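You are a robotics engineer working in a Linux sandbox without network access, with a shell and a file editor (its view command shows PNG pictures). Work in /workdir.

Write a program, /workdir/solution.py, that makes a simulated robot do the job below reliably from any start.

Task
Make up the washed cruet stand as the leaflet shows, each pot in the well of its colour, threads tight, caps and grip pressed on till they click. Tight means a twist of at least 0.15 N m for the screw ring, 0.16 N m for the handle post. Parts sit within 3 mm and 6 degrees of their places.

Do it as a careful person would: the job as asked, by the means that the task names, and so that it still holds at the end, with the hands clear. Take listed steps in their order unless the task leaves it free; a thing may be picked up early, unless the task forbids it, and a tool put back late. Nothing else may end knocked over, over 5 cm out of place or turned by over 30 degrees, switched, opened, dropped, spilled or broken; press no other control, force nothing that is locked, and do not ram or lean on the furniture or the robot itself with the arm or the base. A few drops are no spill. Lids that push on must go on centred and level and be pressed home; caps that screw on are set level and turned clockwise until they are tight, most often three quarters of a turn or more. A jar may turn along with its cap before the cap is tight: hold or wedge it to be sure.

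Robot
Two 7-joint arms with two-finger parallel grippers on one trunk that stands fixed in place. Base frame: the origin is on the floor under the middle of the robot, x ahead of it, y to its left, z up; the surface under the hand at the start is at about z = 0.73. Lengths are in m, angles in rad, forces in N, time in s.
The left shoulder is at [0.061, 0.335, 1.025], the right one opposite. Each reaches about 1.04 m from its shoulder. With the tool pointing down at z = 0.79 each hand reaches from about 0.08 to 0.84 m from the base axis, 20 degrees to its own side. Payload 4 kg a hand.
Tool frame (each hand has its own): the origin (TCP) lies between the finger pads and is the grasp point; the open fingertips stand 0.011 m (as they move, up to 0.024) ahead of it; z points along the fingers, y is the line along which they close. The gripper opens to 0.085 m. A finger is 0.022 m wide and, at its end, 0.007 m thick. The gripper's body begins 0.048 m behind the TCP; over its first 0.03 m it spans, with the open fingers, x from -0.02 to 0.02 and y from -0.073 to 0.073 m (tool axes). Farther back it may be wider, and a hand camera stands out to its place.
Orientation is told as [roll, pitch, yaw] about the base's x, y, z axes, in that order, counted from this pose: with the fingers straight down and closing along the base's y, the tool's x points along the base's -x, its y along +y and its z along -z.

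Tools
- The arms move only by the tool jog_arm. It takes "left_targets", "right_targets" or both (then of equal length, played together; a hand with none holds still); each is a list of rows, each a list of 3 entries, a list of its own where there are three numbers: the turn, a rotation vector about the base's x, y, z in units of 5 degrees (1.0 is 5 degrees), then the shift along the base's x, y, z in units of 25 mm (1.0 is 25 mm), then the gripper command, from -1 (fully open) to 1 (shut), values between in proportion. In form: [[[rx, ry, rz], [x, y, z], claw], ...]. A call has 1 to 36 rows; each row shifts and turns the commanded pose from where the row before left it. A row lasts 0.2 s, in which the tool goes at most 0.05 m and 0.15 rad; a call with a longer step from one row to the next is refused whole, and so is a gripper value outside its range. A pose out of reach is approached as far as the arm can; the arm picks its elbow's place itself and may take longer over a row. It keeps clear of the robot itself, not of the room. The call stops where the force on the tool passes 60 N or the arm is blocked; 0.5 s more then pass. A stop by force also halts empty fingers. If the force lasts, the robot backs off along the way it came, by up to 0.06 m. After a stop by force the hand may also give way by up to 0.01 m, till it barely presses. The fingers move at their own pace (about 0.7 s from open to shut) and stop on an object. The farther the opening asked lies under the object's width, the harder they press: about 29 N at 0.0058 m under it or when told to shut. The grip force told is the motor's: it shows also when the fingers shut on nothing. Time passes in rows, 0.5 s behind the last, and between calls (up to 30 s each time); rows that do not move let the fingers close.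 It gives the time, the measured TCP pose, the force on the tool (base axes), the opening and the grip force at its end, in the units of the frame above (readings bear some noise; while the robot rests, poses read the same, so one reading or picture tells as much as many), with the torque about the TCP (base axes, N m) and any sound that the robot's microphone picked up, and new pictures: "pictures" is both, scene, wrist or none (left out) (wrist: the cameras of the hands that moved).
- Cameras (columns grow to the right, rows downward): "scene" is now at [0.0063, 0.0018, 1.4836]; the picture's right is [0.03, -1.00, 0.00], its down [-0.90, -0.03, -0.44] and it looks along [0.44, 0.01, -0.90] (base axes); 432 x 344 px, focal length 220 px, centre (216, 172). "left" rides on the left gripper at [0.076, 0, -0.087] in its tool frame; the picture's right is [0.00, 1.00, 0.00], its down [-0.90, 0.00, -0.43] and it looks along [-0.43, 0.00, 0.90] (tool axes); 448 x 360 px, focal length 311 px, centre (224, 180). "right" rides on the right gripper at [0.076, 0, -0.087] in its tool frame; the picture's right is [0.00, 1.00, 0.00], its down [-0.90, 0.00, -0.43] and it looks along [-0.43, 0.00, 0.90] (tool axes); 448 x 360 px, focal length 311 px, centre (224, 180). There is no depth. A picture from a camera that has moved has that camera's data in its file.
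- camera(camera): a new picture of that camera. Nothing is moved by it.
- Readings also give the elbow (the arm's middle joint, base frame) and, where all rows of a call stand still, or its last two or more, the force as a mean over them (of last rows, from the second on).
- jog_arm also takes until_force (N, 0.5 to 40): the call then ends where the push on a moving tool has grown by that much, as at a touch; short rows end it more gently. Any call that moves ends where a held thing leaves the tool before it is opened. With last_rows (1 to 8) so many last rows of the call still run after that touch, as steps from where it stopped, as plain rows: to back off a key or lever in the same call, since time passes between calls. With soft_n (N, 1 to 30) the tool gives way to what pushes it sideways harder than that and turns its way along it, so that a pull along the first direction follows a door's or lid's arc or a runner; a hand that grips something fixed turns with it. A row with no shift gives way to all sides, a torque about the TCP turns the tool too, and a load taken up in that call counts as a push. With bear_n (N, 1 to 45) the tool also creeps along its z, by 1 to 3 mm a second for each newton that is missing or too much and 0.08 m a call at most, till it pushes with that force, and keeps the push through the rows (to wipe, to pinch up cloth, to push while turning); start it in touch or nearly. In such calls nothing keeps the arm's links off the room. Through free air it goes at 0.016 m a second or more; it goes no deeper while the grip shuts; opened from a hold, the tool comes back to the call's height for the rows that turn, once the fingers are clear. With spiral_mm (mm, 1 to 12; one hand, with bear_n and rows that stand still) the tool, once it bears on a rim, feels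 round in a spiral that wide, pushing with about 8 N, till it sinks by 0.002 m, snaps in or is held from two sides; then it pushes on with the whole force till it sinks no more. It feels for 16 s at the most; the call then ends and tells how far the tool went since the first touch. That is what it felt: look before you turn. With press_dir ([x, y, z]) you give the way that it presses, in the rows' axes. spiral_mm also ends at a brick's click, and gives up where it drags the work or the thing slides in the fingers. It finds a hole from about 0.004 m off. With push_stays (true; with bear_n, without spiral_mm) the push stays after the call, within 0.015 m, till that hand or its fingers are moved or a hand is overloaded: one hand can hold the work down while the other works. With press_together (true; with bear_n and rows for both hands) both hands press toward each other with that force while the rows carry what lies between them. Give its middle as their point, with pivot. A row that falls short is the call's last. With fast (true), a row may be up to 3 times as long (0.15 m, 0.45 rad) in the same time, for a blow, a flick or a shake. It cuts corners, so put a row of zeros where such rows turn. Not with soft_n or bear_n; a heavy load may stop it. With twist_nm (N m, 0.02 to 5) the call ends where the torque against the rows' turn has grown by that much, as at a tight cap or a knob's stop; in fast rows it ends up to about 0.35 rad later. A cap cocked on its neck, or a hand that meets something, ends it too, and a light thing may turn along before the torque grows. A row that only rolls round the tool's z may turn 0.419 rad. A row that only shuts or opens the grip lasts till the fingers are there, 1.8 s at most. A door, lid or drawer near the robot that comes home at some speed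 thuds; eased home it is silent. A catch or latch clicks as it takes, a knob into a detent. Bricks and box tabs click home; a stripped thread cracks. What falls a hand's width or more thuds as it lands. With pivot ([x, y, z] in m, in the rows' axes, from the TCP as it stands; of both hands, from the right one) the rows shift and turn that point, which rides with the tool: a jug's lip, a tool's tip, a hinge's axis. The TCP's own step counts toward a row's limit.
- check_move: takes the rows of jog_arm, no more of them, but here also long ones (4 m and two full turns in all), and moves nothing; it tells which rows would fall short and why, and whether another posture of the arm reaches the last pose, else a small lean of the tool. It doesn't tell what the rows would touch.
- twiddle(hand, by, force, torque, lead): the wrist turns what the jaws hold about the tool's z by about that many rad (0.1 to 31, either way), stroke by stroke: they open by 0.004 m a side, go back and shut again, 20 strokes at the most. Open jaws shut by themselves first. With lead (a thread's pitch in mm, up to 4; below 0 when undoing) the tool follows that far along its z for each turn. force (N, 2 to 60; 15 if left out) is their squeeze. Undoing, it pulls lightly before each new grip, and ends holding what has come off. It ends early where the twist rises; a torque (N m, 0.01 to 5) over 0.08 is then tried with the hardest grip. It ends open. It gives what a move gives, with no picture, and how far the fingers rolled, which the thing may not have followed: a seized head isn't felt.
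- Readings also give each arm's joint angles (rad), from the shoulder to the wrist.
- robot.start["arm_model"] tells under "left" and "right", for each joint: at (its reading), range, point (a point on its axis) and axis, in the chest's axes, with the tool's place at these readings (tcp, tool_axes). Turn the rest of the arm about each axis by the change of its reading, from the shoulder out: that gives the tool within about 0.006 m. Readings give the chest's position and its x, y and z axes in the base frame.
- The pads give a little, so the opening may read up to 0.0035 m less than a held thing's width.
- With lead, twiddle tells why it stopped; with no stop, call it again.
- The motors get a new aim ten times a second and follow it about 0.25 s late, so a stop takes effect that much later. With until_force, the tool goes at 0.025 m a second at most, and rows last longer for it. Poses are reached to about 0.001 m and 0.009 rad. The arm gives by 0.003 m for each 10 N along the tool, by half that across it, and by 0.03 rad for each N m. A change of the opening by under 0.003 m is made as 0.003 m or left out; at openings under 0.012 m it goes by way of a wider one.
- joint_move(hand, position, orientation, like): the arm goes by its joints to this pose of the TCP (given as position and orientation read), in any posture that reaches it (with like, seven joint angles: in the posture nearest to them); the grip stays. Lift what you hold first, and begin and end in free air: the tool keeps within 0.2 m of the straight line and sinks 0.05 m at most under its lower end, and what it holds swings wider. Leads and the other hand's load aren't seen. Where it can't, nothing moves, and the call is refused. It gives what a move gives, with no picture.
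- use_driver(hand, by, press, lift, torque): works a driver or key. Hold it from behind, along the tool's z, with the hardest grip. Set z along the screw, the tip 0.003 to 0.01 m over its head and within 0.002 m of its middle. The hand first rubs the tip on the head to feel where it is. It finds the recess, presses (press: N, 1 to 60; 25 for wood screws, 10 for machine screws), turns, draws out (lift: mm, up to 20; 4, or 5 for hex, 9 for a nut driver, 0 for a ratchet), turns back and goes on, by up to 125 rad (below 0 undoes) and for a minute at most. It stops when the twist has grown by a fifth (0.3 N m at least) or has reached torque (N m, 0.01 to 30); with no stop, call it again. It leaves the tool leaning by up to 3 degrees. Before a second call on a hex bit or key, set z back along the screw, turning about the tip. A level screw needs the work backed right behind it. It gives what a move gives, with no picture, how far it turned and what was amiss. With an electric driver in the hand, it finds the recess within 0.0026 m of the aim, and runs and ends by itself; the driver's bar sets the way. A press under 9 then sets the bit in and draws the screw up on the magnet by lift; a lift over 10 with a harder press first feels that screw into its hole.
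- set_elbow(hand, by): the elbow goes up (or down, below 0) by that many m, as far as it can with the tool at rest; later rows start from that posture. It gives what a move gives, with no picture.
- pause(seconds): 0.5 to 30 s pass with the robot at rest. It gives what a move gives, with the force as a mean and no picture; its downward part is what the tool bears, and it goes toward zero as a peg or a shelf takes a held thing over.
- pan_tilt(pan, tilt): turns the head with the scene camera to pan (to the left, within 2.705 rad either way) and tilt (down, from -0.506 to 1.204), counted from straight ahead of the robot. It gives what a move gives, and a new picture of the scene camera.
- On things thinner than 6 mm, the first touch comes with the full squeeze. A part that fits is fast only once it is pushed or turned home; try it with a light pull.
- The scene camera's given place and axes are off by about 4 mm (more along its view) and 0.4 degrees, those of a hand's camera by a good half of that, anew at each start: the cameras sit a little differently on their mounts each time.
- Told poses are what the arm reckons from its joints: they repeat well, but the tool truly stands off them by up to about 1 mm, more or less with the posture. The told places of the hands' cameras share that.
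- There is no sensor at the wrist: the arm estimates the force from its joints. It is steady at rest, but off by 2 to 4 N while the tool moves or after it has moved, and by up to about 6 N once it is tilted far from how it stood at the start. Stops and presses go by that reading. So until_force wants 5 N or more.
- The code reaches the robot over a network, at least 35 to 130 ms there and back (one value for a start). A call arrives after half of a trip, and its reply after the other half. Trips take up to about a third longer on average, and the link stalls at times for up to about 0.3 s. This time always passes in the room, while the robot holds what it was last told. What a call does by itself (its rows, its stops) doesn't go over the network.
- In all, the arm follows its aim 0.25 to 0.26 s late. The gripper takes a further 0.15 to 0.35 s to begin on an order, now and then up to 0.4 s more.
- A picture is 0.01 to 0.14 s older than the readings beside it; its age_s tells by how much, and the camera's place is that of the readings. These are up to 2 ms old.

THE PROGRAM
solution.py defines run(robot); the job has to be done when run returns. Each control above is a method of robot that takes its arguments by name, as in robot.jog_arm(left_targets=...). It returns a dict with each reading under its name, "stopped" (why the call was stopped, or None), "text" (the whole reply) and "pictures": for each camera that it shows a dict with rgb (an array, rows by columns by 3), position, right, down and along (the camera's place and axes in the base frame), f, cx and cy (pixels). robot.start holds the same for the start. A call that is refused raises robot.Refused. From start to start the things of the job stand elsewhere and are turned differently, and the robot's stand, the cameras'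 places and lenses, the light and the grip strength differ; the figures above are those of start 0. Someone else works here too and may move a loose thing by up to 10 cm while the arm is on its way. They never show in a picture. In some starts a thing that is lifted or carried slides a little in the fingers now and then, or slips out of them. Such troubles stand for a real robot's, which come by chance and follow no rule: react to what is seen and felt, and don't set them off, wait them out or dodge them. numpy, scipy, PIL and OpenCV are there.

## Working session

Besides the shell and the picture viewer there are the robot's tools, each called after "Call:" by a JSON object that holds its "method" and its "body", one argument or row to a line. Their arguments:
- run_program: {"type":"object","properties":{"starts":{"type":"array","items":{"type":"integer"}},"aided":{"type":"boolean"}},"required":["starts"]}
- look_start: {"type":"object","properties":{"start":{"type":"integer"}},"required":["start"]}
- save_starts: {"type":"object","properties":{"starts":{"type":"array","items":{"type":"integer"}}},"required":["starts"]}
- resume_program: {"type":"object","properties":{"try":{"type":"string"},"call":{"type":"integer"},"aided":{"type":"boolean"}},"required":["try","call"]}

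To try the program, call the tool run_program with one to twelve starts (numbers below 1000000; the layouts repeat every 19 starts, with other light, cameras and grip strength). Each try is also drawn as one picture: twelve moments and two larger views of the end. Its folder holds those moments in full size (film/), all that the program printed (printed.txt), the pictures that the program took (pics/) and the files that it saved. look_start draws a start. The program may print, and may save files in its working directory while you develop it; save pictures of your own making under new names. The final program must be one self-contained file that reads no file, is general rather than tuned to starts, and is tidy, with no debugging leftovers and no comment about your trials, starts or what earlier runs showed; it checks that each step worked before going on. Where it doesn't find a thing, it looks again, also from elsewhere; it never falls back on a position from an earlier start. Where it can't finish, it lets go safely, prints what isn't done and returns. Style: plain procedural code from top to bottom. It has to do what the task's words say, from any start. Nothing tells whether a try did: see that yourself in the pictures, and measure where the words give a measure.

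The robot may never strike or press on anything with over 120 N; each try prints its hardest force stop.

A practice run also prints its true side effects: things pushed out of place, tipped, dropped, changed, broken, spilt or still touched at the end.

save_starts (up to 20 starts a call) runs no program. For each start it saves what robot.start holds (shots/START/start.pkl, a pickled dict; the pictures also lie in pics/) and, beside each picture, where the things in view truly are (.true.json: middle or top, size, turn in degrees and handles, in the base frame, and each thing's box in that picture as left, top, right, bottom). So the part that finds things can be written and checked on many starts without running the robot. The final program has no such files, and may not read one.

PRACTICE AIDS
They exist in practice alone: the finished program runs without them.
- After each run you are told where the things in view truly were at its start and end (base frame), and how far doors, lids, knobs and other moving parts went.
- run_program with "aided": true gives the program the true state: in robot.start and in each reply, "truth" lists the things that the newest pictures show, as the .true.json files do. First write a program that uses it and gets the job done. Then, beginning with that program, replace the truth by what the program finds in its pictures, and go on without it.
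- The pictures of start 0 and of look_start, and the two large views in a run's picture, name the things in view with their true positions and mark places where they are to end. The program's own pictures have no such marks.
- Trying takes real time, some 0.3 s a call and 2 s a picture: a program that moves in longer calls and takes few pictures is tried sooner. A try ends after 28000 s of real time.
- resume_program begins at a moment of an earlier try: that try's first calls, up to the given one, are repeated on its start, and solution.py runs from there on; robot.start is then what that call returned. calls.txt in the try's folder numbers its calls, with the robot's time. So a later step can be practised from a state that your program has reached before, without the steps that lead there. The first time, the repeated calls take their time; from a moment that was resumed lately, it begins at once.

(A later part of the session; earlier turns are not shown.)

```bash
cd /workdir; cat dev/src/10_shapes.py dev/src/20_arm.py
```

```text
"""Makes up the cruet stand as its leaflet shows, finding every part with the cameras."""
from functools import lru_cache
from types import SimpleNamespace

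import cv2
import numpy as np
from scipy.spatial.transform import Rotation

# ---------------------------------------------------------------------------------------------
# The kit. Every part is round: it is given by its profile, (radius, height) in mm.
# ---------------------------------------------------------------------------------------------

PROFILES = {
    'post': [(0, 0), (14.5, 0), (14.5, 18), (7.5, 18), (7.5, 135), (4, 135), (4, 147), (0, 147)],
    'cruet': [(0, 0), (23.5, 0), (24, 2), (24, 54), (23.3, 59), (21.6, 64), (18.8, 68.5),
              (13, 74), (13, 90), (9, 90), (9, 60), (0, 60)],
    'shaker': [(0, 0), (19.5, 0), (20, 2), (20, 46), (19, 49), (16, 51), (16, 66), (12.5, 66),
               (12.5, 3), (0, 3)],
    'chilli pot': [(0, 0), (26, 0), (26, 44), (23, 44), (23, 3), (0, 3)],
    'toothpick pot': [(0, 0), (17, 0), (17, 48.5), (15, 50), (15, 60), (12.5, 60), (12.5, 3),
                      (0, 3)],
    'liner': [(0, 0), (22, 0), (22, 52), (19, 52), (19, 3), (0, 3)],
    'pourer': [(0, 0), (8.3, 0), (8.3, 9), (13, 9), (13, 17), (4.5, 17), (3, 32), (0, 32)],
    'sifter': [(0, 0), (12, 0), (12, 7), (15.5, 7), (15.5, 15), (0, 15)],
    'ring': [(11, 17), (17, 17), (17, 0), (20.5, 0), (20.5, 19.5), (11, 19.5), (11, 17)],
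    'dust cap': [(0, 35), (14, 35), (14, 0), (17, 0), (17, 38), (0, 38)],
    'grip': [(0, 0), (10.5, 0), (10.5, 12), (17, 18), (17, 31), (11, 37), (0, 37)],
    'lid': [(0, 0), (18, 0), (18, 7), (24, 7), (24, 11), (6, 13), (6, 18), (8, 21), (8, 27),
            (6.5, 28), (0, 28)],
    'cap': [(0, 12), (15.5, 12), (15.5, 0), (18.3, 0), (18.3, 15), (0, 15)],
}
HEIGHT = {shape: max(z for _, z in p) / 1000 for shape, p in PROFILES.items()}
RADIUS = {shape: max(r for r, _ in p) / 1000 for shape, p in PROFILES.items()}

# How a standing part is held: the fingertips' height over its foot, and its width there (m).
GRASP = {
    'post': (0.105, 0.015), 'cruet': (0.044, 0.048), 'shaker': (0.032, 0.040),
    'chilli pot': (0.026, 0.052), 'toothpick pot': (0.032, 0.034), 'liner': (0.0425, 0.044),
    'pourer': (0.010, 0.026), 'sifter': (0.008, 0.031), 'ring': (0.005, 0.041),
    'dust cap': (0.016, 0.034), 'grip': (0.015, 0.034), 'lid': (0.016, 0.016),
    'cap': (0.004, 0.0365),
}

# The tray in its own frame (m): x along it, y toward the row of the stud, z up from its foot.
TRAY_HALF = np.array([0.145, 0.080])
TRAY_TOP, WELL_RIM, STUD_TOP = 0.016, 0.030, 0.034
SPOTS = {'stud': (0.0, 0.040), 'brown': (-0.085, 0.040), 'green': (0.085, 0.040),
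         'white': (-0.108, -0.040), 'blue': (-0.038, -0.040), 'yellow': (0.030, -0.040),
         'red': (0.104, -0.040)}
WELLS = {'brown': 0.024, 'green': 0.024, 'white': 0.020, 'blue': 0.020, 'yellow': 0.017,
         'red': 0.026}

TABLE_Z, BOARD_Z = 0.730, 0.738
BOARD_HALF = np.array([0.175, 0.460])
LEAFLET_HALF, LEAFLET_TOP = np.array([0.0965, 0.210]), 0.995


# ---------------------------------------------------------------------------------------------
# Geometry and the arms' kinematics
# ---------------------------------------------------------------------------------------------

HANDS = ('left', 'right')
UP = np.array([0.0, 0.0, 1.0])
TOOL_DOWN = np.diag([-1.0, 1.0, -1.0])
LENS = np.array([0.076, 0.0, -0.087])
LENS_ALONG = np.array([-0.4308, 0.0, 0.9024])
FULL_OPEN = 0.085


class Trouble(Exception):
    """A step did not go as it should."""


def unit(v):
    return v / (np.linalg.norm(v, axis=-1, keepdims=True) + 1e-12)


def wrap(angle):
    return (angle + np.pi) % (2 * np.pi) - np.pi


def angle_between(a, b):
    return np.arccos(np.clip(a @ b, -1, 1))


def turn_z(angle):
    c, s = np.cos(angle), np.sin(angle)
    return np.array([[c, -s, 0], [s, c, 0], [0, 0, 1]])


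def turn_y(angle):
    c, s = np.cos(angle), np.sin(angle)
    return np.array([[c, 0, s], [0, 1, 0], [-s, 0, c]])


def turn(vector):
    return Rotation.from_rotvec(vector).as_matrix()


def turn_vector(R):
    return Rotation.from_matrix(R).as_rotvec()


def turn_onto(a, b):
    """The least turn that takes direction a to direction b."""
    return turn(unit(np.cross(a, b)) * angle_between(a, b))


def tool_axes(yaw, lean=0.0):
    """Axes of a tool that points down; a lean above 0 raises its camera."""
    return turn_z(yaw) @ turn_y(lean) @ TOOL_DOWN


def read_arm(model, chest):
    """Shoulder, link lengths and joint senses, from the arm's model turned to its zero posture."""
    R, t, points, axes = np.eye(3), np.zeros(3), [], []
    for axis, point, at in zip(model['axis'], model['point'], model['at']):
        axes.append(R @ unit(np.array(axis)))
        points.append(R @ point + t)
        Q = turn(-at * axes[-1])
        R, t = Q @ R, Q @ (t - points[-1]) + points[-1]
    heights = [points[1][2], points[3][2], points[5][2], (R @ model['tcp'] + t)[2]]
    return SimpleNamespace(shoulder=points[1] + chest, links=np.diff(heights),
                           senses=np.sign(np.sum(axes, axis=1)),
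                           limits=np.array(model['range'])[:, 1])


def posture(arm, p, R, swivel=0.0):
    """Joint angles for a tool pose with the elbow up (or swung aside), or None."""
    upper, fore, hand = arm.links
    wrist = p - hand * R[:, 2] - arm.shoulder
    cos_elbow = (wrist @ wrist - upper ** 2 - fore ** 2) / (2 * upper * fore)
    if abs(cos_elbow) > 0.999:
        return None
    elbow = np.arccos(cos_elbow)
    line = unit(wrist)
    above = unit(UP - line * line[2])
    rise = np.arctan2(fore * np.sin(elbow), upper + fore * cos_elbow)
    e = line * np.cos(rise) + np.sin(rise) * (above * np.cos(swivel)
                                              + np.cross(line, above) * np.sin(swivel))
    q1, q2 = np.arctan2(e[1], e[0]), np.arccos(np.clip(e[2], -1, 1))
    if e[:2] @ wrist[:2] < 0:
        q1, q2 = wrap(q1 + np.pi), -q2
    A = turn_z(q1) @ turn_y(q2)
    f = A.T @ (wrist - upper * e)
    q3 = np.arctan2(f[1], f[0])
    M = (A @ turn_z(q3) @ turn_y(elbow)).T @ R @ turn_z(np.pi)
    q5, q6 = np.arctan2(M[1, 2], M[0, 2]), np.arccos(np.clip(M[2, 2], -1, 1))
    q7 = np.arctan2(M[2, 1], -M[2, 0])
    if abs(q5) > np.pi / 2:
        q5, q6, q7 = wrap(q5 + np.pi), -q6, wrap(q7 + np.pi)
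    return np.array([q1, q2, q3, elbow, q5, q6, q7]) * arm.senses


def strain(arm, p, R):
    """How awkward a pose is for an arm: 0 is at ease, inf is out of its reach."""
    q = posture(arm, p, R)
    if q is None:
        return np.inf
    spare = arm.limits - np.abs(q)
    if spare[3] < 0.03 or q[3] < 0.3 or min(spare[1], spare[5]) < 0.1 or spare[6] < 0.3:
        return np.inf
    near_limit = np.maximum(0, 1 - np.array([spare[3] / 0.2, q[3] / 0.7, spare[5] / 0.3, spare[6]]))
    return near_limit.sum() + 0.5 * abs(q[4]) + 2 * max(0.0, 1 - abs(q[5]) / 0.3)
```

```bash
cd /workdir; cat dev/src/30_clear.py dev/src/40_motion.py; cat dev/build.py dev/dbg.py
```

```text
# ---------------------------------------------------------------------------------------------
# Room for the hand
# ---------------------------------------------------------------------------------------------

def tip_reach(opening):
    """How far the fingertips stand ahead of the TCP."""
    return np.sqrt(0.0572 ** 2 - (opening / 2 - 0.0062) ** 2) - 0.0334


@lru_cache(maxsize=None)
def hand_points(opening_mm):
    """Points on the skin of the fingers, the gripper, the camera and the wrist (tool frame)."""
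    half, tip = opening_mm / 2, 1000 * tip_reach(opening_mm / 1000)
    edge = np.array([(half, tip, 11), (half + 7, tip, 11), (half + 14, tip - 8, 11),
                     (half + 15, tip - 36, 11), (half + 28, tip - 41, 17),
                     (half + 33, tip - 50, 19), (63 + half / 4, -68 - half / 2, 19),
                     (38, -100, 20)])
    points = []
    for a, b in zip(edge, edge[1:]):
        for y, z, x in np.linspace(a, b, int(np.hypot(*(b - a)[:2]) / 8) + 2)[:-1]:
            points += [(sx * x, sy * y, z) for sx in (-1, -0.5, 0, 0.5, 1) for sy in (-1, 1)]
    points += [(x, y, z) for x in (-20, 20) for y in range(-36, 37, 12) for z in (-50, -70, -90)]
    points += [(r * np.cos(a), r * np.sin(a), z) for a in np.arange(16) * np.pi / 8
               for r, z in ((38, -102), (38, -125), (39, -150), (41, -180), (45, -215),
                            (48, -250), (50, -290), (50, -330))]
    points += [(x, y, z) for y in (-20, -7, 7, 20)
               for x, z in ((65, -95), (77, -89), (88, -85), (93, -96), (98, -107), (76, -116),
                            (52, -110), (-55, -87), (-55, -107), (-55, -127))]
    return np.array(points) / 1000


@lru_cache(maxsize=None)
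def drums(shape):
    """A part's bulk as a stack of (radius, bottom, top)."""
    p = np.array(PROFILES[shape]) / 1000
    return [(max(a[0], b[0]), a[1], b[1]) for a, b in zip(p, p[1:]) if b[1] > a[1]]


def gap(outward):
    """Distance to a convex body, from how far a point lies outside each pair of its faces."""
    outward = np.array(outward)
    return np.linalg.norm(np.maximum(outward, 0), axis=0) + np.minimum(outward.max(axis=0), 0)


def part_gap(part, points):
    d = points - part.foot
    along = d @ part.axis
    across = np.linalg.norm(d - along[:, None] * part.axis, axis=1)
    return np.min([gap([across - r, np.maximum(lo - along, along - hi)])
                   for r, lo, hi in drums(part.shape)], axis=0)


def slab_gap(slab, half, top, points):
    """Distance to a block that stands on the table, given its place and yaw."""
    local = np.abs((points - slab.foot) @ turn_z(slab.yaw))[:, :2] - half
    return gap([local[:, 0], local[:, 1], points[:, 2] - top])


def leaflet_gap(leaflet, points):
    """The leaflet leans back from the front edge of its foot; the space behind it is kept free."""
    local = (points - leaflet.foot) @ turn_z(leaflet.yaw)
    slope = unit(np.array([LEAFLET_TOP - TABLE_Z, 0, -2 * LEAFLET_HALF[0]]))
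    before = -(local + [LEAFLET_HALF[0], 0, 0]) @ slope
    return gap([before, np.abs(local[:, 1]) - LEAFLET_HALF[1], points[:, 2] - LEAFLET_TOP])


def ground_gap(job, points):
    return np.minimum(points[:, 2] - TABLE_Z, slab_gap(job.board, BOARD_HALF, BOARD_Z, points))


def room(job, points, ignore=()):
    """The least distance from the points to the tray, the leaflet and the parts on the table."""
    least = min(slab_gap(job.tray, TRAY_HALF, BOARD_Z + WELL_RIM, points).min(),
                leaflet_gap(job.leaflet, points).min() - 0.012)
    for part in job.parts:
        if part.foot is not None and not any(part is other for other in ignore):
            near = points[((points - part.foot) ** 2).sum(axis=1) < (HEIGHT[part.shape] + 0.06) ** 2]
            if len(near):
                least = min(least, part_gap(part, near).min())
    return least


def hand_at(p, R, opening):
    return p + hand_points(int(round(opening * 1000))) @ R.T


# ---------------------------------------------------------------------------------------------
# Moving
# ---------------------------------------------------------------------------------------------

def ask(job, tool, **arguments):
    reply = getattr(job.robot, tool)(**arguments)
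    if 'left_position' in reply:
        job.now = reply
    return reply


def pose(job, hand):
    """The measured pose of a tool."""
    R = Rotation.from_euler('xyz', job.now[hand + '_orientation']).as_matrix() @ TOOL_DOWN
    return np.array(job.now[hand + '_position']), R


def opening_of(job, hand):
    return job.now[hand + '_gripper_width']


def straight(start, p, R, step=0.048, swing=0.14):
    """Poses, a row apart, on the straight way from one pose to another."""
    shift, spin = p - start[0], turn_vector(R @ start[1].T)
    n = int(max(1, np.ceil(np.linalg.norm(shift) / step), np.ceil(np.linalg.norm(spin) / swing)))
    return [(start[0] + shift * k / n, turn(spin * k / n) @ start[1]) for k in range(1, n + 1)]


def rows_for(job, hand, poses):
    claw = float(np.clip(1 - 2 * job.claw[hand] / FULL_OPEN, -1, 1))
    return [[(turn_vector(R @ R0.T) / np.radians(5)).tolist(), ((p - p0) / 0.025).tolist(), claw]
            for (p0, R0), (p, R) in zip([job.aim[hand]] + poses, poses)]


def follow_aim(job, hand, goal, reply, pressing):
    """Keeps the program's idea of the commanded pose in step with the robot's."""
    start, (p, R) = job.aim[hand], pose(job, hand)
    if hand + ' hand out of reach' in reply['text']:
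        job.aim[hand] = (p, R)
    elif reply['stopped'] or pressing:
        way = unit(goal[0] - start[0])
        spin = turn_vector(R @ goal[1].T)
        job.aim[hand] = (p if pressing else start[0] + way * (way @ (p - start[0])),
                         R if np.linalg.norm(spin) > 0.02 else goal[1])
    else:
        job.aim[hand] = (goal[0] + 0.2 * (p - goal[0]),
                         turn(0.2 * turn_vector(R @ goal[1].T)) @ goal[1])


def jog(job, hand, poses, **options):
    """Takes a tool through the poses; ends at the first stop."""
    while True:
        batch, poses = poses[:36], poses[36:]
        wanted = {k: v for k, v in options.items() if k != 'pictures' or not poses}
        reply = ask(job, 'jog_arm', **{hand + '_targets': rows_for(job, hand, batch)}, **wanted)
        follow_aim(job, hand, batch[-1], reply, 'bear_n' in options)
        if reply['stopped'] or not poses:
            return reply


def go(job, hand, p, R=None, step=0.048, **options):
    R = job.aim[hand][1] if R is None else R
    return jog(job, hand, straight(job.aim[hand], p, R, step), **options)


def shift(job, hand, by, **options):
    return go(job, hand, job.aim[hand][0] + by, **options)


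def set_fingers(job, hand, opening, **options):
    job.claw[hand] = min(opening, FULL_OPEN)
    return jog(job, hand, [job.aim[hand]], **options)


def joint_go(job, hand, p, R):
    """Goes by the joints to a pose, into the posture with the elbow up."""
    like = posture(job.arms[hand], p, R)
    if like is None:
        return False
    try:
        reply = ask(job, 'joint_move', hand=hand, position=p.tolist(), like=like.tolist(),
                    orientation=Rotation.from_matrix(R @ TOOL_DOWN).as_euler('xyz').tolist())
    except job.robot.Refused:
        return False
    job.aim[hand] = pose(job, hand) if reply['stopped'] else (p, R)
    return not reply['stopped']


def cruise_height(job, hand, R):
    """A height of the TCP at which the hand and its load pass over everything on the board."""
    tops = [part.foot[2] + HEIGHT[part.shape] for part in job.parts if part.foot is not None]
    points = hand_points(85)
    load = job.held[hand]
    if load is not None:
        points = np.vstack([points, part_points(load.shape, load.grip_foot, load.grip_axis)])
    return max(tops + [BOARD_Z + 0.1]) + 0.03 - (points @ R[2]).min()


def part_points(shape, foot, axis):
    """Points on a part's skin."""
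    ring = np.array([(np.cos(a), np.sin(a), 0) for a in np.arange(12) * np.pi / 6])
    local = [r * ring + z * UP for r, lo, hi in drums(shape)
             for z in np.linspace(lo, hi, int((hi - lo) / 0.015) + 2)]
    return foot + np.vstack(local) @ turn_onto(UP, unit(axis + [1e-6, 0, 0])).T


def sweep(job, hand, start, goal):
    """Poses from start to goal that turn the way round which the wrist's last joint allows."""
    arm = job.arms[hand]
    total = goal[1] @ start[1].T
    yaw = np.arctan2(total[1, 0] - total[0, 1], total[0, 0] + total[1, 1])
    last = job.now[hand + '_joint angles'][6]
    bearings = [np.arctan2(*(p - arm.links[2] * R[:, 2] - arm.shoulder)[1::-1])
                for p, R in (start, goal)]
    ends_at = last * arm.senses[6] - yaw + wrap(bearings[1] - bearings[0])
    yaw += 2 * np.pi * np.round(ends_at / (2 * np.pi))
    rest = turn_vector(turn_z(-yaw) @ total)
    way = goal[0] - start[0]
    n = int(max(1, np.ceil(np.linalg.norm(way) / 0.047),
                np.ceil((abs(yaw) + np.linalg.norm(rest)) / 0.145)))
    return [(start[0] + way * t, turn_z(yaw * t) @ turn(rest * t) @ start[1])
            for t in np.arange(1, n + 1) / n]


def is_upright(R):
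    return R[2, 2] < -0.85


def travel(job, hand, p, R, **options):
    """Up, over everything, and down to a pose."""
    p0, R0 = job.aim[hand]
    height = max(cruise_height(job, hand, R0), cruise_height(job, hand, R))
    if np.linalg.norm((p - p0)[:2]) < 0.03 and np.linalg.norm(turn_vector(R @ R0.T)) < 0.2:
        height = 0.0
    high0, high1 = [np.array([q[0], q[1], max(q[2], height)]) for q in (p0, p)]
    poses = straight((p0, R0), high0, R0) if high0[2] > p0[2] else []
    if is_upright(R0) and is_upright(R):
        jog(job, hand, poses + sweep(job, hand, (high0, R0), (high1, R)))
        wanted = posture(job.arms[hand], high1, R)
        astray = wanted is not None and np.abs(wanted - job.now[hand + '_joint angles']).max() > 0.7
        if astray or np.linalg.norm(pose(job, hand)[0] - high1) > 0.005:
            joint_go(job, hand, high1, R)
    else:
        go(job, hand, high0 + 0.04 * UP)
        joint_go(job, hand, high1 + 0.04 * UP, R)
    reply = go(job, hand, p, R, **options)
    here, axes = pose(job, hand)
    if np.linalg.norm(here - p) > 0.005 or np.linalg.norm(turn_vector(axes @ R.T)) > 0.04:
        raise Trouble('the %s hand did not get where it was sent' % hand)
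    return reply


def park(job, hand):
    """Takes a hand out to its own side, clear of the other hand and of the head's view."""
    side = np.sign(job.arms[hand].shoulder[1])
    p = np.array([0.33, side * 0.60, 1.03])
    if np.linalg.norm(job.aim[hand][0] - p) > 0.02:
        last = job.now[hand + '_joint angles'][6] * job.arms[hand].senses[6]
        travel(job, hand, p, tool_axes(side * 0.78 + np.pi - np.clip(last, -1.8, 1.8)))

import glob,sys
# usage: build.py [extra files appended]; without extras -> the clean final program
s=''.join(open(f).read() for f in sorted(glob.glob('/workdir/dev/src/*.py')))
for f in sys.argv[1:]: s+='\n'+open(f).read()
open('/workdir/solution.py','w').write(s.rstrip('\n')+'\n')
# ---- development logging (not part of the final program)
import sys as _sys, pickle as _pickle, time as _time, json as _json
_LOG=open('out.txt','w',buffering=1); _N=[0]; _PICS=[]
def log(*a): print(*a,file=_LOG)
_ask=ask
def ask(job,tool,**k):
    t0=_time.time()
    try: r=_ask(job,tool,**k)
    except job.robot.Refused as e:
        log('   REFUSED',tool,e); raise
    if tool!='check_move': _N[0]+=1
    hs=[h for h in HANDS if h+'_targets' in k or k.get('hand')==h]
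    known=('time','left_','right_','chest','head','left j','right j','pictures')
    extra=[l.replace("; the commanded pose now lies on the row's line, as far along as the tool got",'') for l in r['text'].split('\n') if l and not l.startswith(known)]
    opts={a:b for a,b in k.items() if not a.endswith('targets') and a not in('hand','position','orientation','like')}
    s=' '.join('%s n%d p%s o%s F%s M%s w%.1f q%s'%(h[0],len(k.get(h+'_targets',[])),r[h+'_position'],r[h+'_orientation'],r[h+'_wrist_force'],r[h+'_moment'],r[h+'_gripper_width']*1000,np.round(r[h+'_joint angles'],1).tolist()) for h in hs).replace(', ',' ')
    log('   #%d %.0fs %s'%(_N[0],job.now['time'],tool if tool!='jog_arm' else ''),s,opts or '',extra or '')
    for c,p in (r.get('pictures') or {}).items():
        with open('pics.pkl','ab') as f: _pickle.dump(dict(n=_N[0],cam=c,pic=p,truth=r.get('truth'),r={a:b for a,b in job.now.items() if a not in('pictures','truth','text')}),f)
    return r
```

```bash
cd /workdir; cat dev/exp1.py
```

```text
NAMES={'handle post':'post','brown cruet':'cruet','green cruet':'cruet','white shaker':'shaker','blue shaker':'shaker','red chilli pot':'chilli pot','yellow toothpick pot':'toothpick pot','steel liner':'liner','pourer':'pourer','sifter':'sifter','screw ring':'ring','dust cap':'dust cap','wooden grip':'grip','red lid':'lid','yellow cap':'cap'}
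def mkjob(robot,layout):
    s=robot.start; import glob
    T=_json.load(open(glob.glob(f'/workdir/runs/00[56]_start{layout}')[0]+'/truth.json'))
    am=_pickle.load(open(f'/workdir/shots/{layout}/start.pkl','rb'))['arm_model']
    job=SimpleNamespace(robot=robot,now=s,aim={},claw={h:FULL_OPEN for h in HANDS},held={h:None for h in HANDS},parts=[])
    job.arms={h:read_arm(am[h],np.array(s['chest position'])) for h in HANDS}
    for h in HANDS: job.aim[h]=pose(job,h)
    for t in T:
        c=np.array(t['centre'])
        if t['name'] in NAMES: job.parts.append(SimpleNamespace(name=t['name'],shape=NAMES[t['name']],foot=np.array([c[0],c[1],BOARD_Z]),axis=UP,done=False))
        elif 'tray' in t['name']: job.tray=SimpleNamespace(foot=np.array([c[0],c[1],BOARD_Z]),yaw=np.radians(t['yaw']))
        elif 'board' in t['name']: job.board=SimpleNamespace(foot=np.array([c[0],c[1],TABLE_Z]),yaw=0.)
        else: job.leaflet=SimpleNamespace(foot=np.array([c[0],c[1],TABLE_Z]),yaw=np.radians(t['yaw']+90))
    return job
def bestyaw(job,h,p,w,ign,prefer=None):
    best=[]
    for yaw in np.arange(0,2*np.pi,np.pi/18):
        R=tool_axes(yaw); st=max(strain(job.arms[h],p,R),strain(job.arms[h],p+0.12*UP,R))
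        if st==np.inf: continue
        g=room(job,hand_at(p,R,w),ign)
        best.append((st-min(g,0.012)*300+0.2*np.linalg.norm(turn_vector(R@job.aim[h][1].T)),yaw,g))
    return min(best)[1:] if best else None
def pick(job,part):
    h='left' if part.foot[1]>job.board.foot[1] else 'right'; tip,w=GRASP[part.shape]
    park(job,'left' if h=='right' else 'right')
    p=part.foot+UP*(tip+tip_reach(w)); y,g=bestyaw(job,h,p,w+0.014,[part]); log('PICK',part.name,h,'room %.3f'%g)
    job.claw[h]=w+0.014; travel(job,h,p+UP*(HEIGHT[part.shape]-tip+0.015),tool_axes(y)); go(job,h,p,step=0.02)
    set_fingers(job,h,0); p,R=pose(job,h)
    part.grip_foot=np.array([0,0,(R.T@(part.foot-p))[2]]); part.grip_axis=-UP; part.foot=None; job.held[h]=part
    return h
def over(job,h,part,spot,z,clear=0.02,off=(0,0)):
    foot=job.tray.foot+turn_z(job.tray.yaw)@np.array([*SPOTS[spot],z])+[*off,0]; p=foot+UP*part.grip_foot[2]
    y,g=bestyaw(job,h,p,GRASP[part.shape][1]+0.008,[q for q in job.parts if q.foot is not None and np.linalg.norm((q.foot-foot)[:2])<0.01]); log('PLACE',part.name,'room %.3f'%g,'tcp home z %.4f'%p[2])
    travel(job,h,p+UP*clear,tool_axes(y),pictures='wrist'); return foot,p
def level(job,h,part,t=''): log('  ',t,'foot z mm %.1f'%((pose(job,h)[0][2]-part.grip_foot[2]-BOARD_Z)*1000))
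def release(job,h,part,foot):
    set_fingers(job,h,GRASP[part.shape][1]+0.008); part.foot=foot; part.done=True; job.held[h]=None
    r=shift(job,h,UP*(HEIGHT[part.shape]-GRASP[part.shape][0]+0.04),pictures='wrist')
def run(robot):
    job=mkjob(robot,8); ask(job,'pan_tilt',pan=2.0,tilt=0.0)
    def get(n): return [p for p in job.parts if p.name==n and not p.done][0]
    for n,spot,z,clear in (('handle post','stud',.016,.025),('green cruet','green',.018,.02),('brown cruet','brown',.018,.02),('blue shaker','blue',.018,.02),('white shaker','white',.018,.02),('red chilli pot','red',.018,.02),('yellow toothpick pot','yellow',.018,.02),
        ('steel liner','red',.021,.05),('pourer','green',.099,.015),('pourer','brown',.099,.015),('sifter','blue',.077,.015),('sifter','white',.077,.015),('screw ring','white',.075,.025),('screw ring','blue',.075,.025),('dust cap','green',.095,.045),('dust cap','brown',.095,.045),('wooden grip','stud',.151,.02),('red lid','red',.066,.015),('yellow cap','yellow',.066,.02)):
        part=get(n); h=pick(job,part); foot,p=over(job,h,part,spot,z,clear)
        go(job,h,p-UP*0.006,step=0.004,until_force=6); level(job,h,part,'touch')
        if part.shape in('post','ring'):
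            jog(job,h,[job.aim[h]]*3,bear_n=8); level(job,h,part,'bear 8')
            if part.shape=='post':
                for i in range(3):
                    r=ask(job,'twiddle',hand=h,by=25,force=30,torque=0.25,lead=1.0); level(job,h,part,'twiddled')
                    if r['stopped']: break
                job.aim[h]=pose(job,h)
            else:
                for i in range(8):
                    p0,R0=job.aim[h]; 
                    if i==0: set_fingers(job,h,0.049); jog(job,h,straight(job.aim[h],p0,turn_z(0.3)@R0)); set_fingers(job,h,0)
                    r=jog(job,h,straight(job.aim[h],job.aim[h][0],turn_z(-0.8)@job.aim[h][1]),bear_n=10,twist_nm=0.25); level(job,h,part,'turned')
                    if r['stopped']: break
                    set_fingers(job,h,0.049); jog(job,h,straight(job.aim[h],job.aim[h][0],turn_z(0.8)@job.aim[h][1],swing=0.4)); set_fingers(job,h,0)
        else:
            for f in ((10,) if 'pot' in n or 'cruet' in n or 'shaker' in n or part.shape in('liner','lid') else (10,18,28)):
                jog(job,h,[job.aim[h]]*6,bear_n=f); level(job,h,part,'bear %d'%f)
        release(job,h,part,foot)
        log('TRUTH',[(t['name'],t['centre'],t['yaw'],t['tilt'],t['foot_top_z']) for t in job.now['truth'] if np.hypot(*(np.array(t['centre'])-foot)[:2])<0.02 or 'tray' in t['name']])
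    park(job,h); ask(job,'pan_tilt',pan=0.0,tilt=1.0)
```

```bash
cd /workdir; sed -e 's/ q\[[^]]*\]//' -e 's/ o\[[^]]*\]//' runs/009_start8/out.txt | sed -n 1,135p | grep -v "^   #[0-9]* [0-9]*s  [lr] n[0-9]* p\[[^]]*\] F\[[^]]*\] M\[[^]]*\] w[0-9.]*  $" | cut -c1-420
```

```text
   #1 2s pan_tilt  {'pan': 2.0, 'tilt': 0.0} 
PICK handle post right room 0.218
PLACE handle post room 0.092 tcp home z 0.8831
   #10 26s  r n2 p[0.4602 -0.0107 0.9087] F[-0.3 0.1 -4.2] M[0.18 -0.02 -0.06] w14.8 {'pictures': 'wrist'} 
   #11 28s  r n8 p[0.46 -0.01 0.8904] F[-0.3 0.5 -0.8] M[0.04 -0.06 0.02] w14.8 {'until_force': 6} ['stopped in row 7 (right hand): the force on the tool changed by as much as was asked']
   touch foot z mm 23.3
   #12 29s  r n3 p[0.4601 -0.01 0.8904] F[-2.0 -1.4 9.1] M[-0.04 0.08 0.04] w14.8 {'bear_n': 8} 
   bear 8 foot z mm 23.3
   #13 89s twiddle r n0 p[0.4609 -0.0097 0.8884] F[0.1 0.4 -1.3] M[0.0 -0.01 -0.04] w22.7 {'by': 25, 'force': 30, 'torque': 0.25, 'lead': 1.0} ['fingers rolled: 13.963', 'strokes: 5']
   twiddled foot z mm 21.3
   #14 150s twiddle r n0 p[0.4655 -0.0073 0.8867] F[-0.3 -0.5 -0.5] M[0.35 -0.12 -0.01] w22.7 {'by': 25, 'force': 30, 'torque': 0.25, 'lead': 1.0} ['fingers rolled: 12.566', 'strokes: 5']
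   twiddled foot z mm 19.6
   #15 206s twiddle r n0 p[0.462 -0.011 0.8882] F[-0.9 -0.6 0.2] M[0.25 -0.1 0.0] w23.8 {'by': 25, 'force': 30, 'torque': 0.25, 'lead': 1.0} ['fingers rolled: 6.405', 'strokes: 5', 'stopped: it turns too hard, or the strokes slip, at about 0.22 N m']
   twiddled foot z mm 21.1
   #17 208s  r n2 p[0.4618 -0.0116 0.9701] F[0.5 -0.3 -1.3] M[0.2 -0.06 -0.04] w23.8 {'pictures': 'wrist'} 
TRUTH [('cruet tray', [0.422, -0.011, 0.755], -91.0, 0, [0.738, 0.772]), ('handle post', [0.462, -0.011, 0.83], -39.0, 0, [0.756, 0.903])]
PICK green cruet left room 0.067
PLACE green cruet room 0.026 tcp home z 0.8211
   #25 225s  l n4 p[0.4601 -0.095 0.8418] F[-0.6 -0.2 -2.3] M[-0.03 -0.13 -0.16] w47.5 {'pictures': 'wrist'} 
   #26 227s  l n7 p[0.461 -0.0954 0.8212] F[3.3 -1.0 0.0] M[-0.13 -0.05 0.07] w47.5 {'until_force': 6} ['stopped in row 7 (left hand): the force on the tool changed by as much as was asked']
   touch foot z mm 18.1
   #27 229s  l n6 p[0.4613 -0.0957 0.8209] F[2.0 0.6 9.2] M[-0.03 0.23 0.06] w47.5 {'bear_n': 10} 
   bear 10 foot z mm 17.8
   #29 232s  l n2 p[0.46 -0.0941 0.9007] F[-0.5 -2.0 -1.3] M[0.17 -0.3 -0.11] w56.9 {'pictures': 'wrist'} 
TRUTH [('cruet tray', [0.422, -0.011, 0.755], -91.0, 0, [0.738, 0.772]), ('green cruet', [0.46, -0.096, 0.801], 70.0, 0, [0.756, 0.846])]
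PICK brown cruet left room 0.036
   #31 237s joint_move l n0 p[0.3155 0.2718 0.9419] F[-0.9 -1.4 -2.9] M[0.08 -0.12 -0.22] w61.9  
PLACE brown cruet room 0.021 tcp home z 0.8206
   #36 246s  l n4 p[0.4607 0.0751 0.8411] F[0.3 0.3 -2.3] M[-0.17 0.03 -0.07] w47.9 {'pictures': 'wrist'} 
   #37 248s  l n7 p[0.4602 0.0753 0.8327] F[0.4 -1.1 -1.5] M[0.11 0.08 0.06] w47.9 {'until_force': 6} ['stopped in row 5 (left hand): the force on the tool changed by as much as was asked']
   touch foot z mm 30.1
   #38 249s  l n6 p[0.4619 0.0735 0.8311] F[0.9 -1.2 8.0] M[0.08 0.36 -0.01] w47.9 {'bear_n': 10} 
   bear 10 foot z mm 28.5
   #40 252s  l n2 p[0.4598 0.0753 0.9113] F[1.3 -2.2 -2.5] M[0.1 0.12 -0.08] w56.2 {'pictures': 'wrist'} 
TRUTH [('cruet tray', [0.422, -0.011, 0.755], -91.0, 0, [0.738, 0.772]), ('brown cruet', [0.463, 0.074, 0.801], 77.0, 0, [0.756, 0.846])]
   #42 260s joint_move l n0 p[0.3305 0.5996 1.0301] F[1.5 -0.7 -2.4] M[-0.06 0.14 -0.17] w56.2  
PICK blue shaker right room 0.018
PLACE blue shaker room 0.018 tcp home z 0.8101
   #49 274s  r n4 p[0.38 0.0274 0.8302] F[-0.8 -0.3 -2.5] M[0.16 -0.18 -0.01] w39.6 {'pictures': 'wrist'} 
   #50 276s  r n7 p[0.3811 0.027 0.8147] F[2.5 0.1 -0.7] M[0.1 -0.22 0.05] w39.6 {'until_force': 6} ['stopped in row 6 (right hand): the force on the tool changed by as much as was asked']
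   touch foot z mm 22.6
   #51 278s  r n6 p[0.381 0.0275 0.81] F[0.6 -0.7 10.2] M[0.0 0.03 0.09] w39.6 {'bear_n': 10} 
   bear 10 foot z mm 17.9
   #53 282s  r n2 p[0.3793 0.0278 0.8788] F[0.0 -1.9 -0.9] M[0.38 -0.11 -0.07] w49.0 {'pictures': 'wrist'} 
TRUTH [('cruet tray', [0.422, -0.011, 0.755], -91.0, 0, [0.738, 0.772]), ('blue shaker', [0.381, 0.028, 0.789], -153.0, 0, [0.756, 0.822])]
PICK white shaker right room 0.045
PLACE white shaker room 0.018 tcp home z 0.8071
   #59 294s  r n4 p[0.3792 0.0986 0.8251] F[-0.2 0.3 -0.7] M[0.13 -0.13 0.0] w39.6 {'pictures': 'wrist'} 
   #60 296s  r n7 p[0.3819 0.0981 0.8072] F[2.5 -2.3 0.4] M[0.3 -0.16 0.1] w39.6 {'until_force': 6} ['stopped in row 7 (right hand): the force on the tool changed by as much as was asked']
   touch foot z mm 18.1
   #61 298s  r n6 p[0.382 0.0983 0.8071] F[1.8 -3.0 9.3] M[0.17 -0.07 0.07] w39.6 {'bear_n': 10} 
   bear 10 foot z mm 18.0
   #63 301s  r n2 p[0.38 0.0982 0.8756] F[0.8 0.4 -1.9] M[0.03 0.06 -0.12] w49.0 {'pictures': 'wrist'} 
TRUTH [('cruet tray', [0.422, -0.011, 0.755], -91.0, 0, [0.738, 0.772]), ('white shaker', [0.382, 0.098, 0.789], 92.0, 0, [0.756, 0.822])]
   #65 308s joint_move r n0 p[0.3303 -0.6001 1.0299] F[2.3 0.0 -2.9] M[0.09 0.31 0.05] w49.0  
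PICK red chilli pot left room 0.035
PLACE red chilli pot room 0.016 tcp home z 0.8025
   #72 322s  l n4 p[0.3804 -0.1142 0.8224] F[0.6 -0.6 -1.8] M[-0.09 -0.02 -0.11] w51.1 {'pictures': 'wrist'} 
   #73 324s  l n7 p[0.3802 -0.1135 0.8024] F[0.6 0.2 0.3] M[-0.13 -0.03 0.19] w51.1 {'until_force': 6} ['stopped in row 7 (left hand): the force on the tool changed by as much as was asked']
   touch foot z mm 17.9
   #74 326s  l n6 p[0.3802 -0.1136 0.8023] F[0.2 2.9 8.9] M[-0.03 0.05 0.16] w51.1 {'bear_n': 10} 
   bear 10 foot z mm 17.8
   #76 328s  l n2 p[0.3805 -0.1139 0.8553] F[0.7 -0.4 -2.8] M[-0.04 0.15 -0.16] w60.5 {'pictures': 'wrist'} 
TRUTH [('cruet tray', [0.422, -0.011, 0.755], -91.0, 0, [0.738, 0.772]), ('red chilli pot', [0.38, -0.115, 0.778], -1.0, 0, [0.756, 0.8])]
PICK yellow toothpick pot right room 0.261
PLACE yellow toothpick pot room 0.014 tcp home z 0.8114
   #85 354s joint_move r n0 p[0.3801 -0.04 0.9867] F[2.1 1.7 -1.5] M[-0.11 0.28 -0.07] w33.1  
   #86 355s  r n4 p[0.38 -0.0403 0.8311] F[-1.1 -0.3 -1.1] M[0.18 -0.2 -0.08] w33.1 {'pictures': 'wrist'} 
   #87 357s  r n7 p[0.3805 -0.0399 0.8115] F[0.8 1.4 -1.5] M[-0.08 0.14 -0.15] w33.1 {'until_force': 6} ['stopped in row 7 (right hand): the force on the tool changed by as much as was asked']
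   touch foot z mm 18.1
   #88 359s  r n6 p[0.3806 -0.0397 0.8113] F[-0.9 -0.4 8.9] M[-0.19 0.2 -0.15] w33.1 {'bear_n': 10} 
   bear 10 foot z mm 17.9
   #90 362s  r n2 p[0.3797 -0.0406 0.8737] F[-0.2 1.0 -2.8] M[-0.05 0.04 -0.05] w42.5 {'pictures': 'wrist'} 
TRUTH [('cruet tray', [0.422, -0.011, 0.755], -91.0, 0, [0.738, 0.772]), ('yellow toothpick pot', [0.38, -0.04, 0.786], 173.0, 0, [0.756, 0.816])]
   #92 368s joint_move r n0 p[0.33 -0.5999 1.0299] F[0.7 0.3 -2.0] M[0.06 0.01 -0.04] w42.5  
PICK steel liner left room 0.048
```

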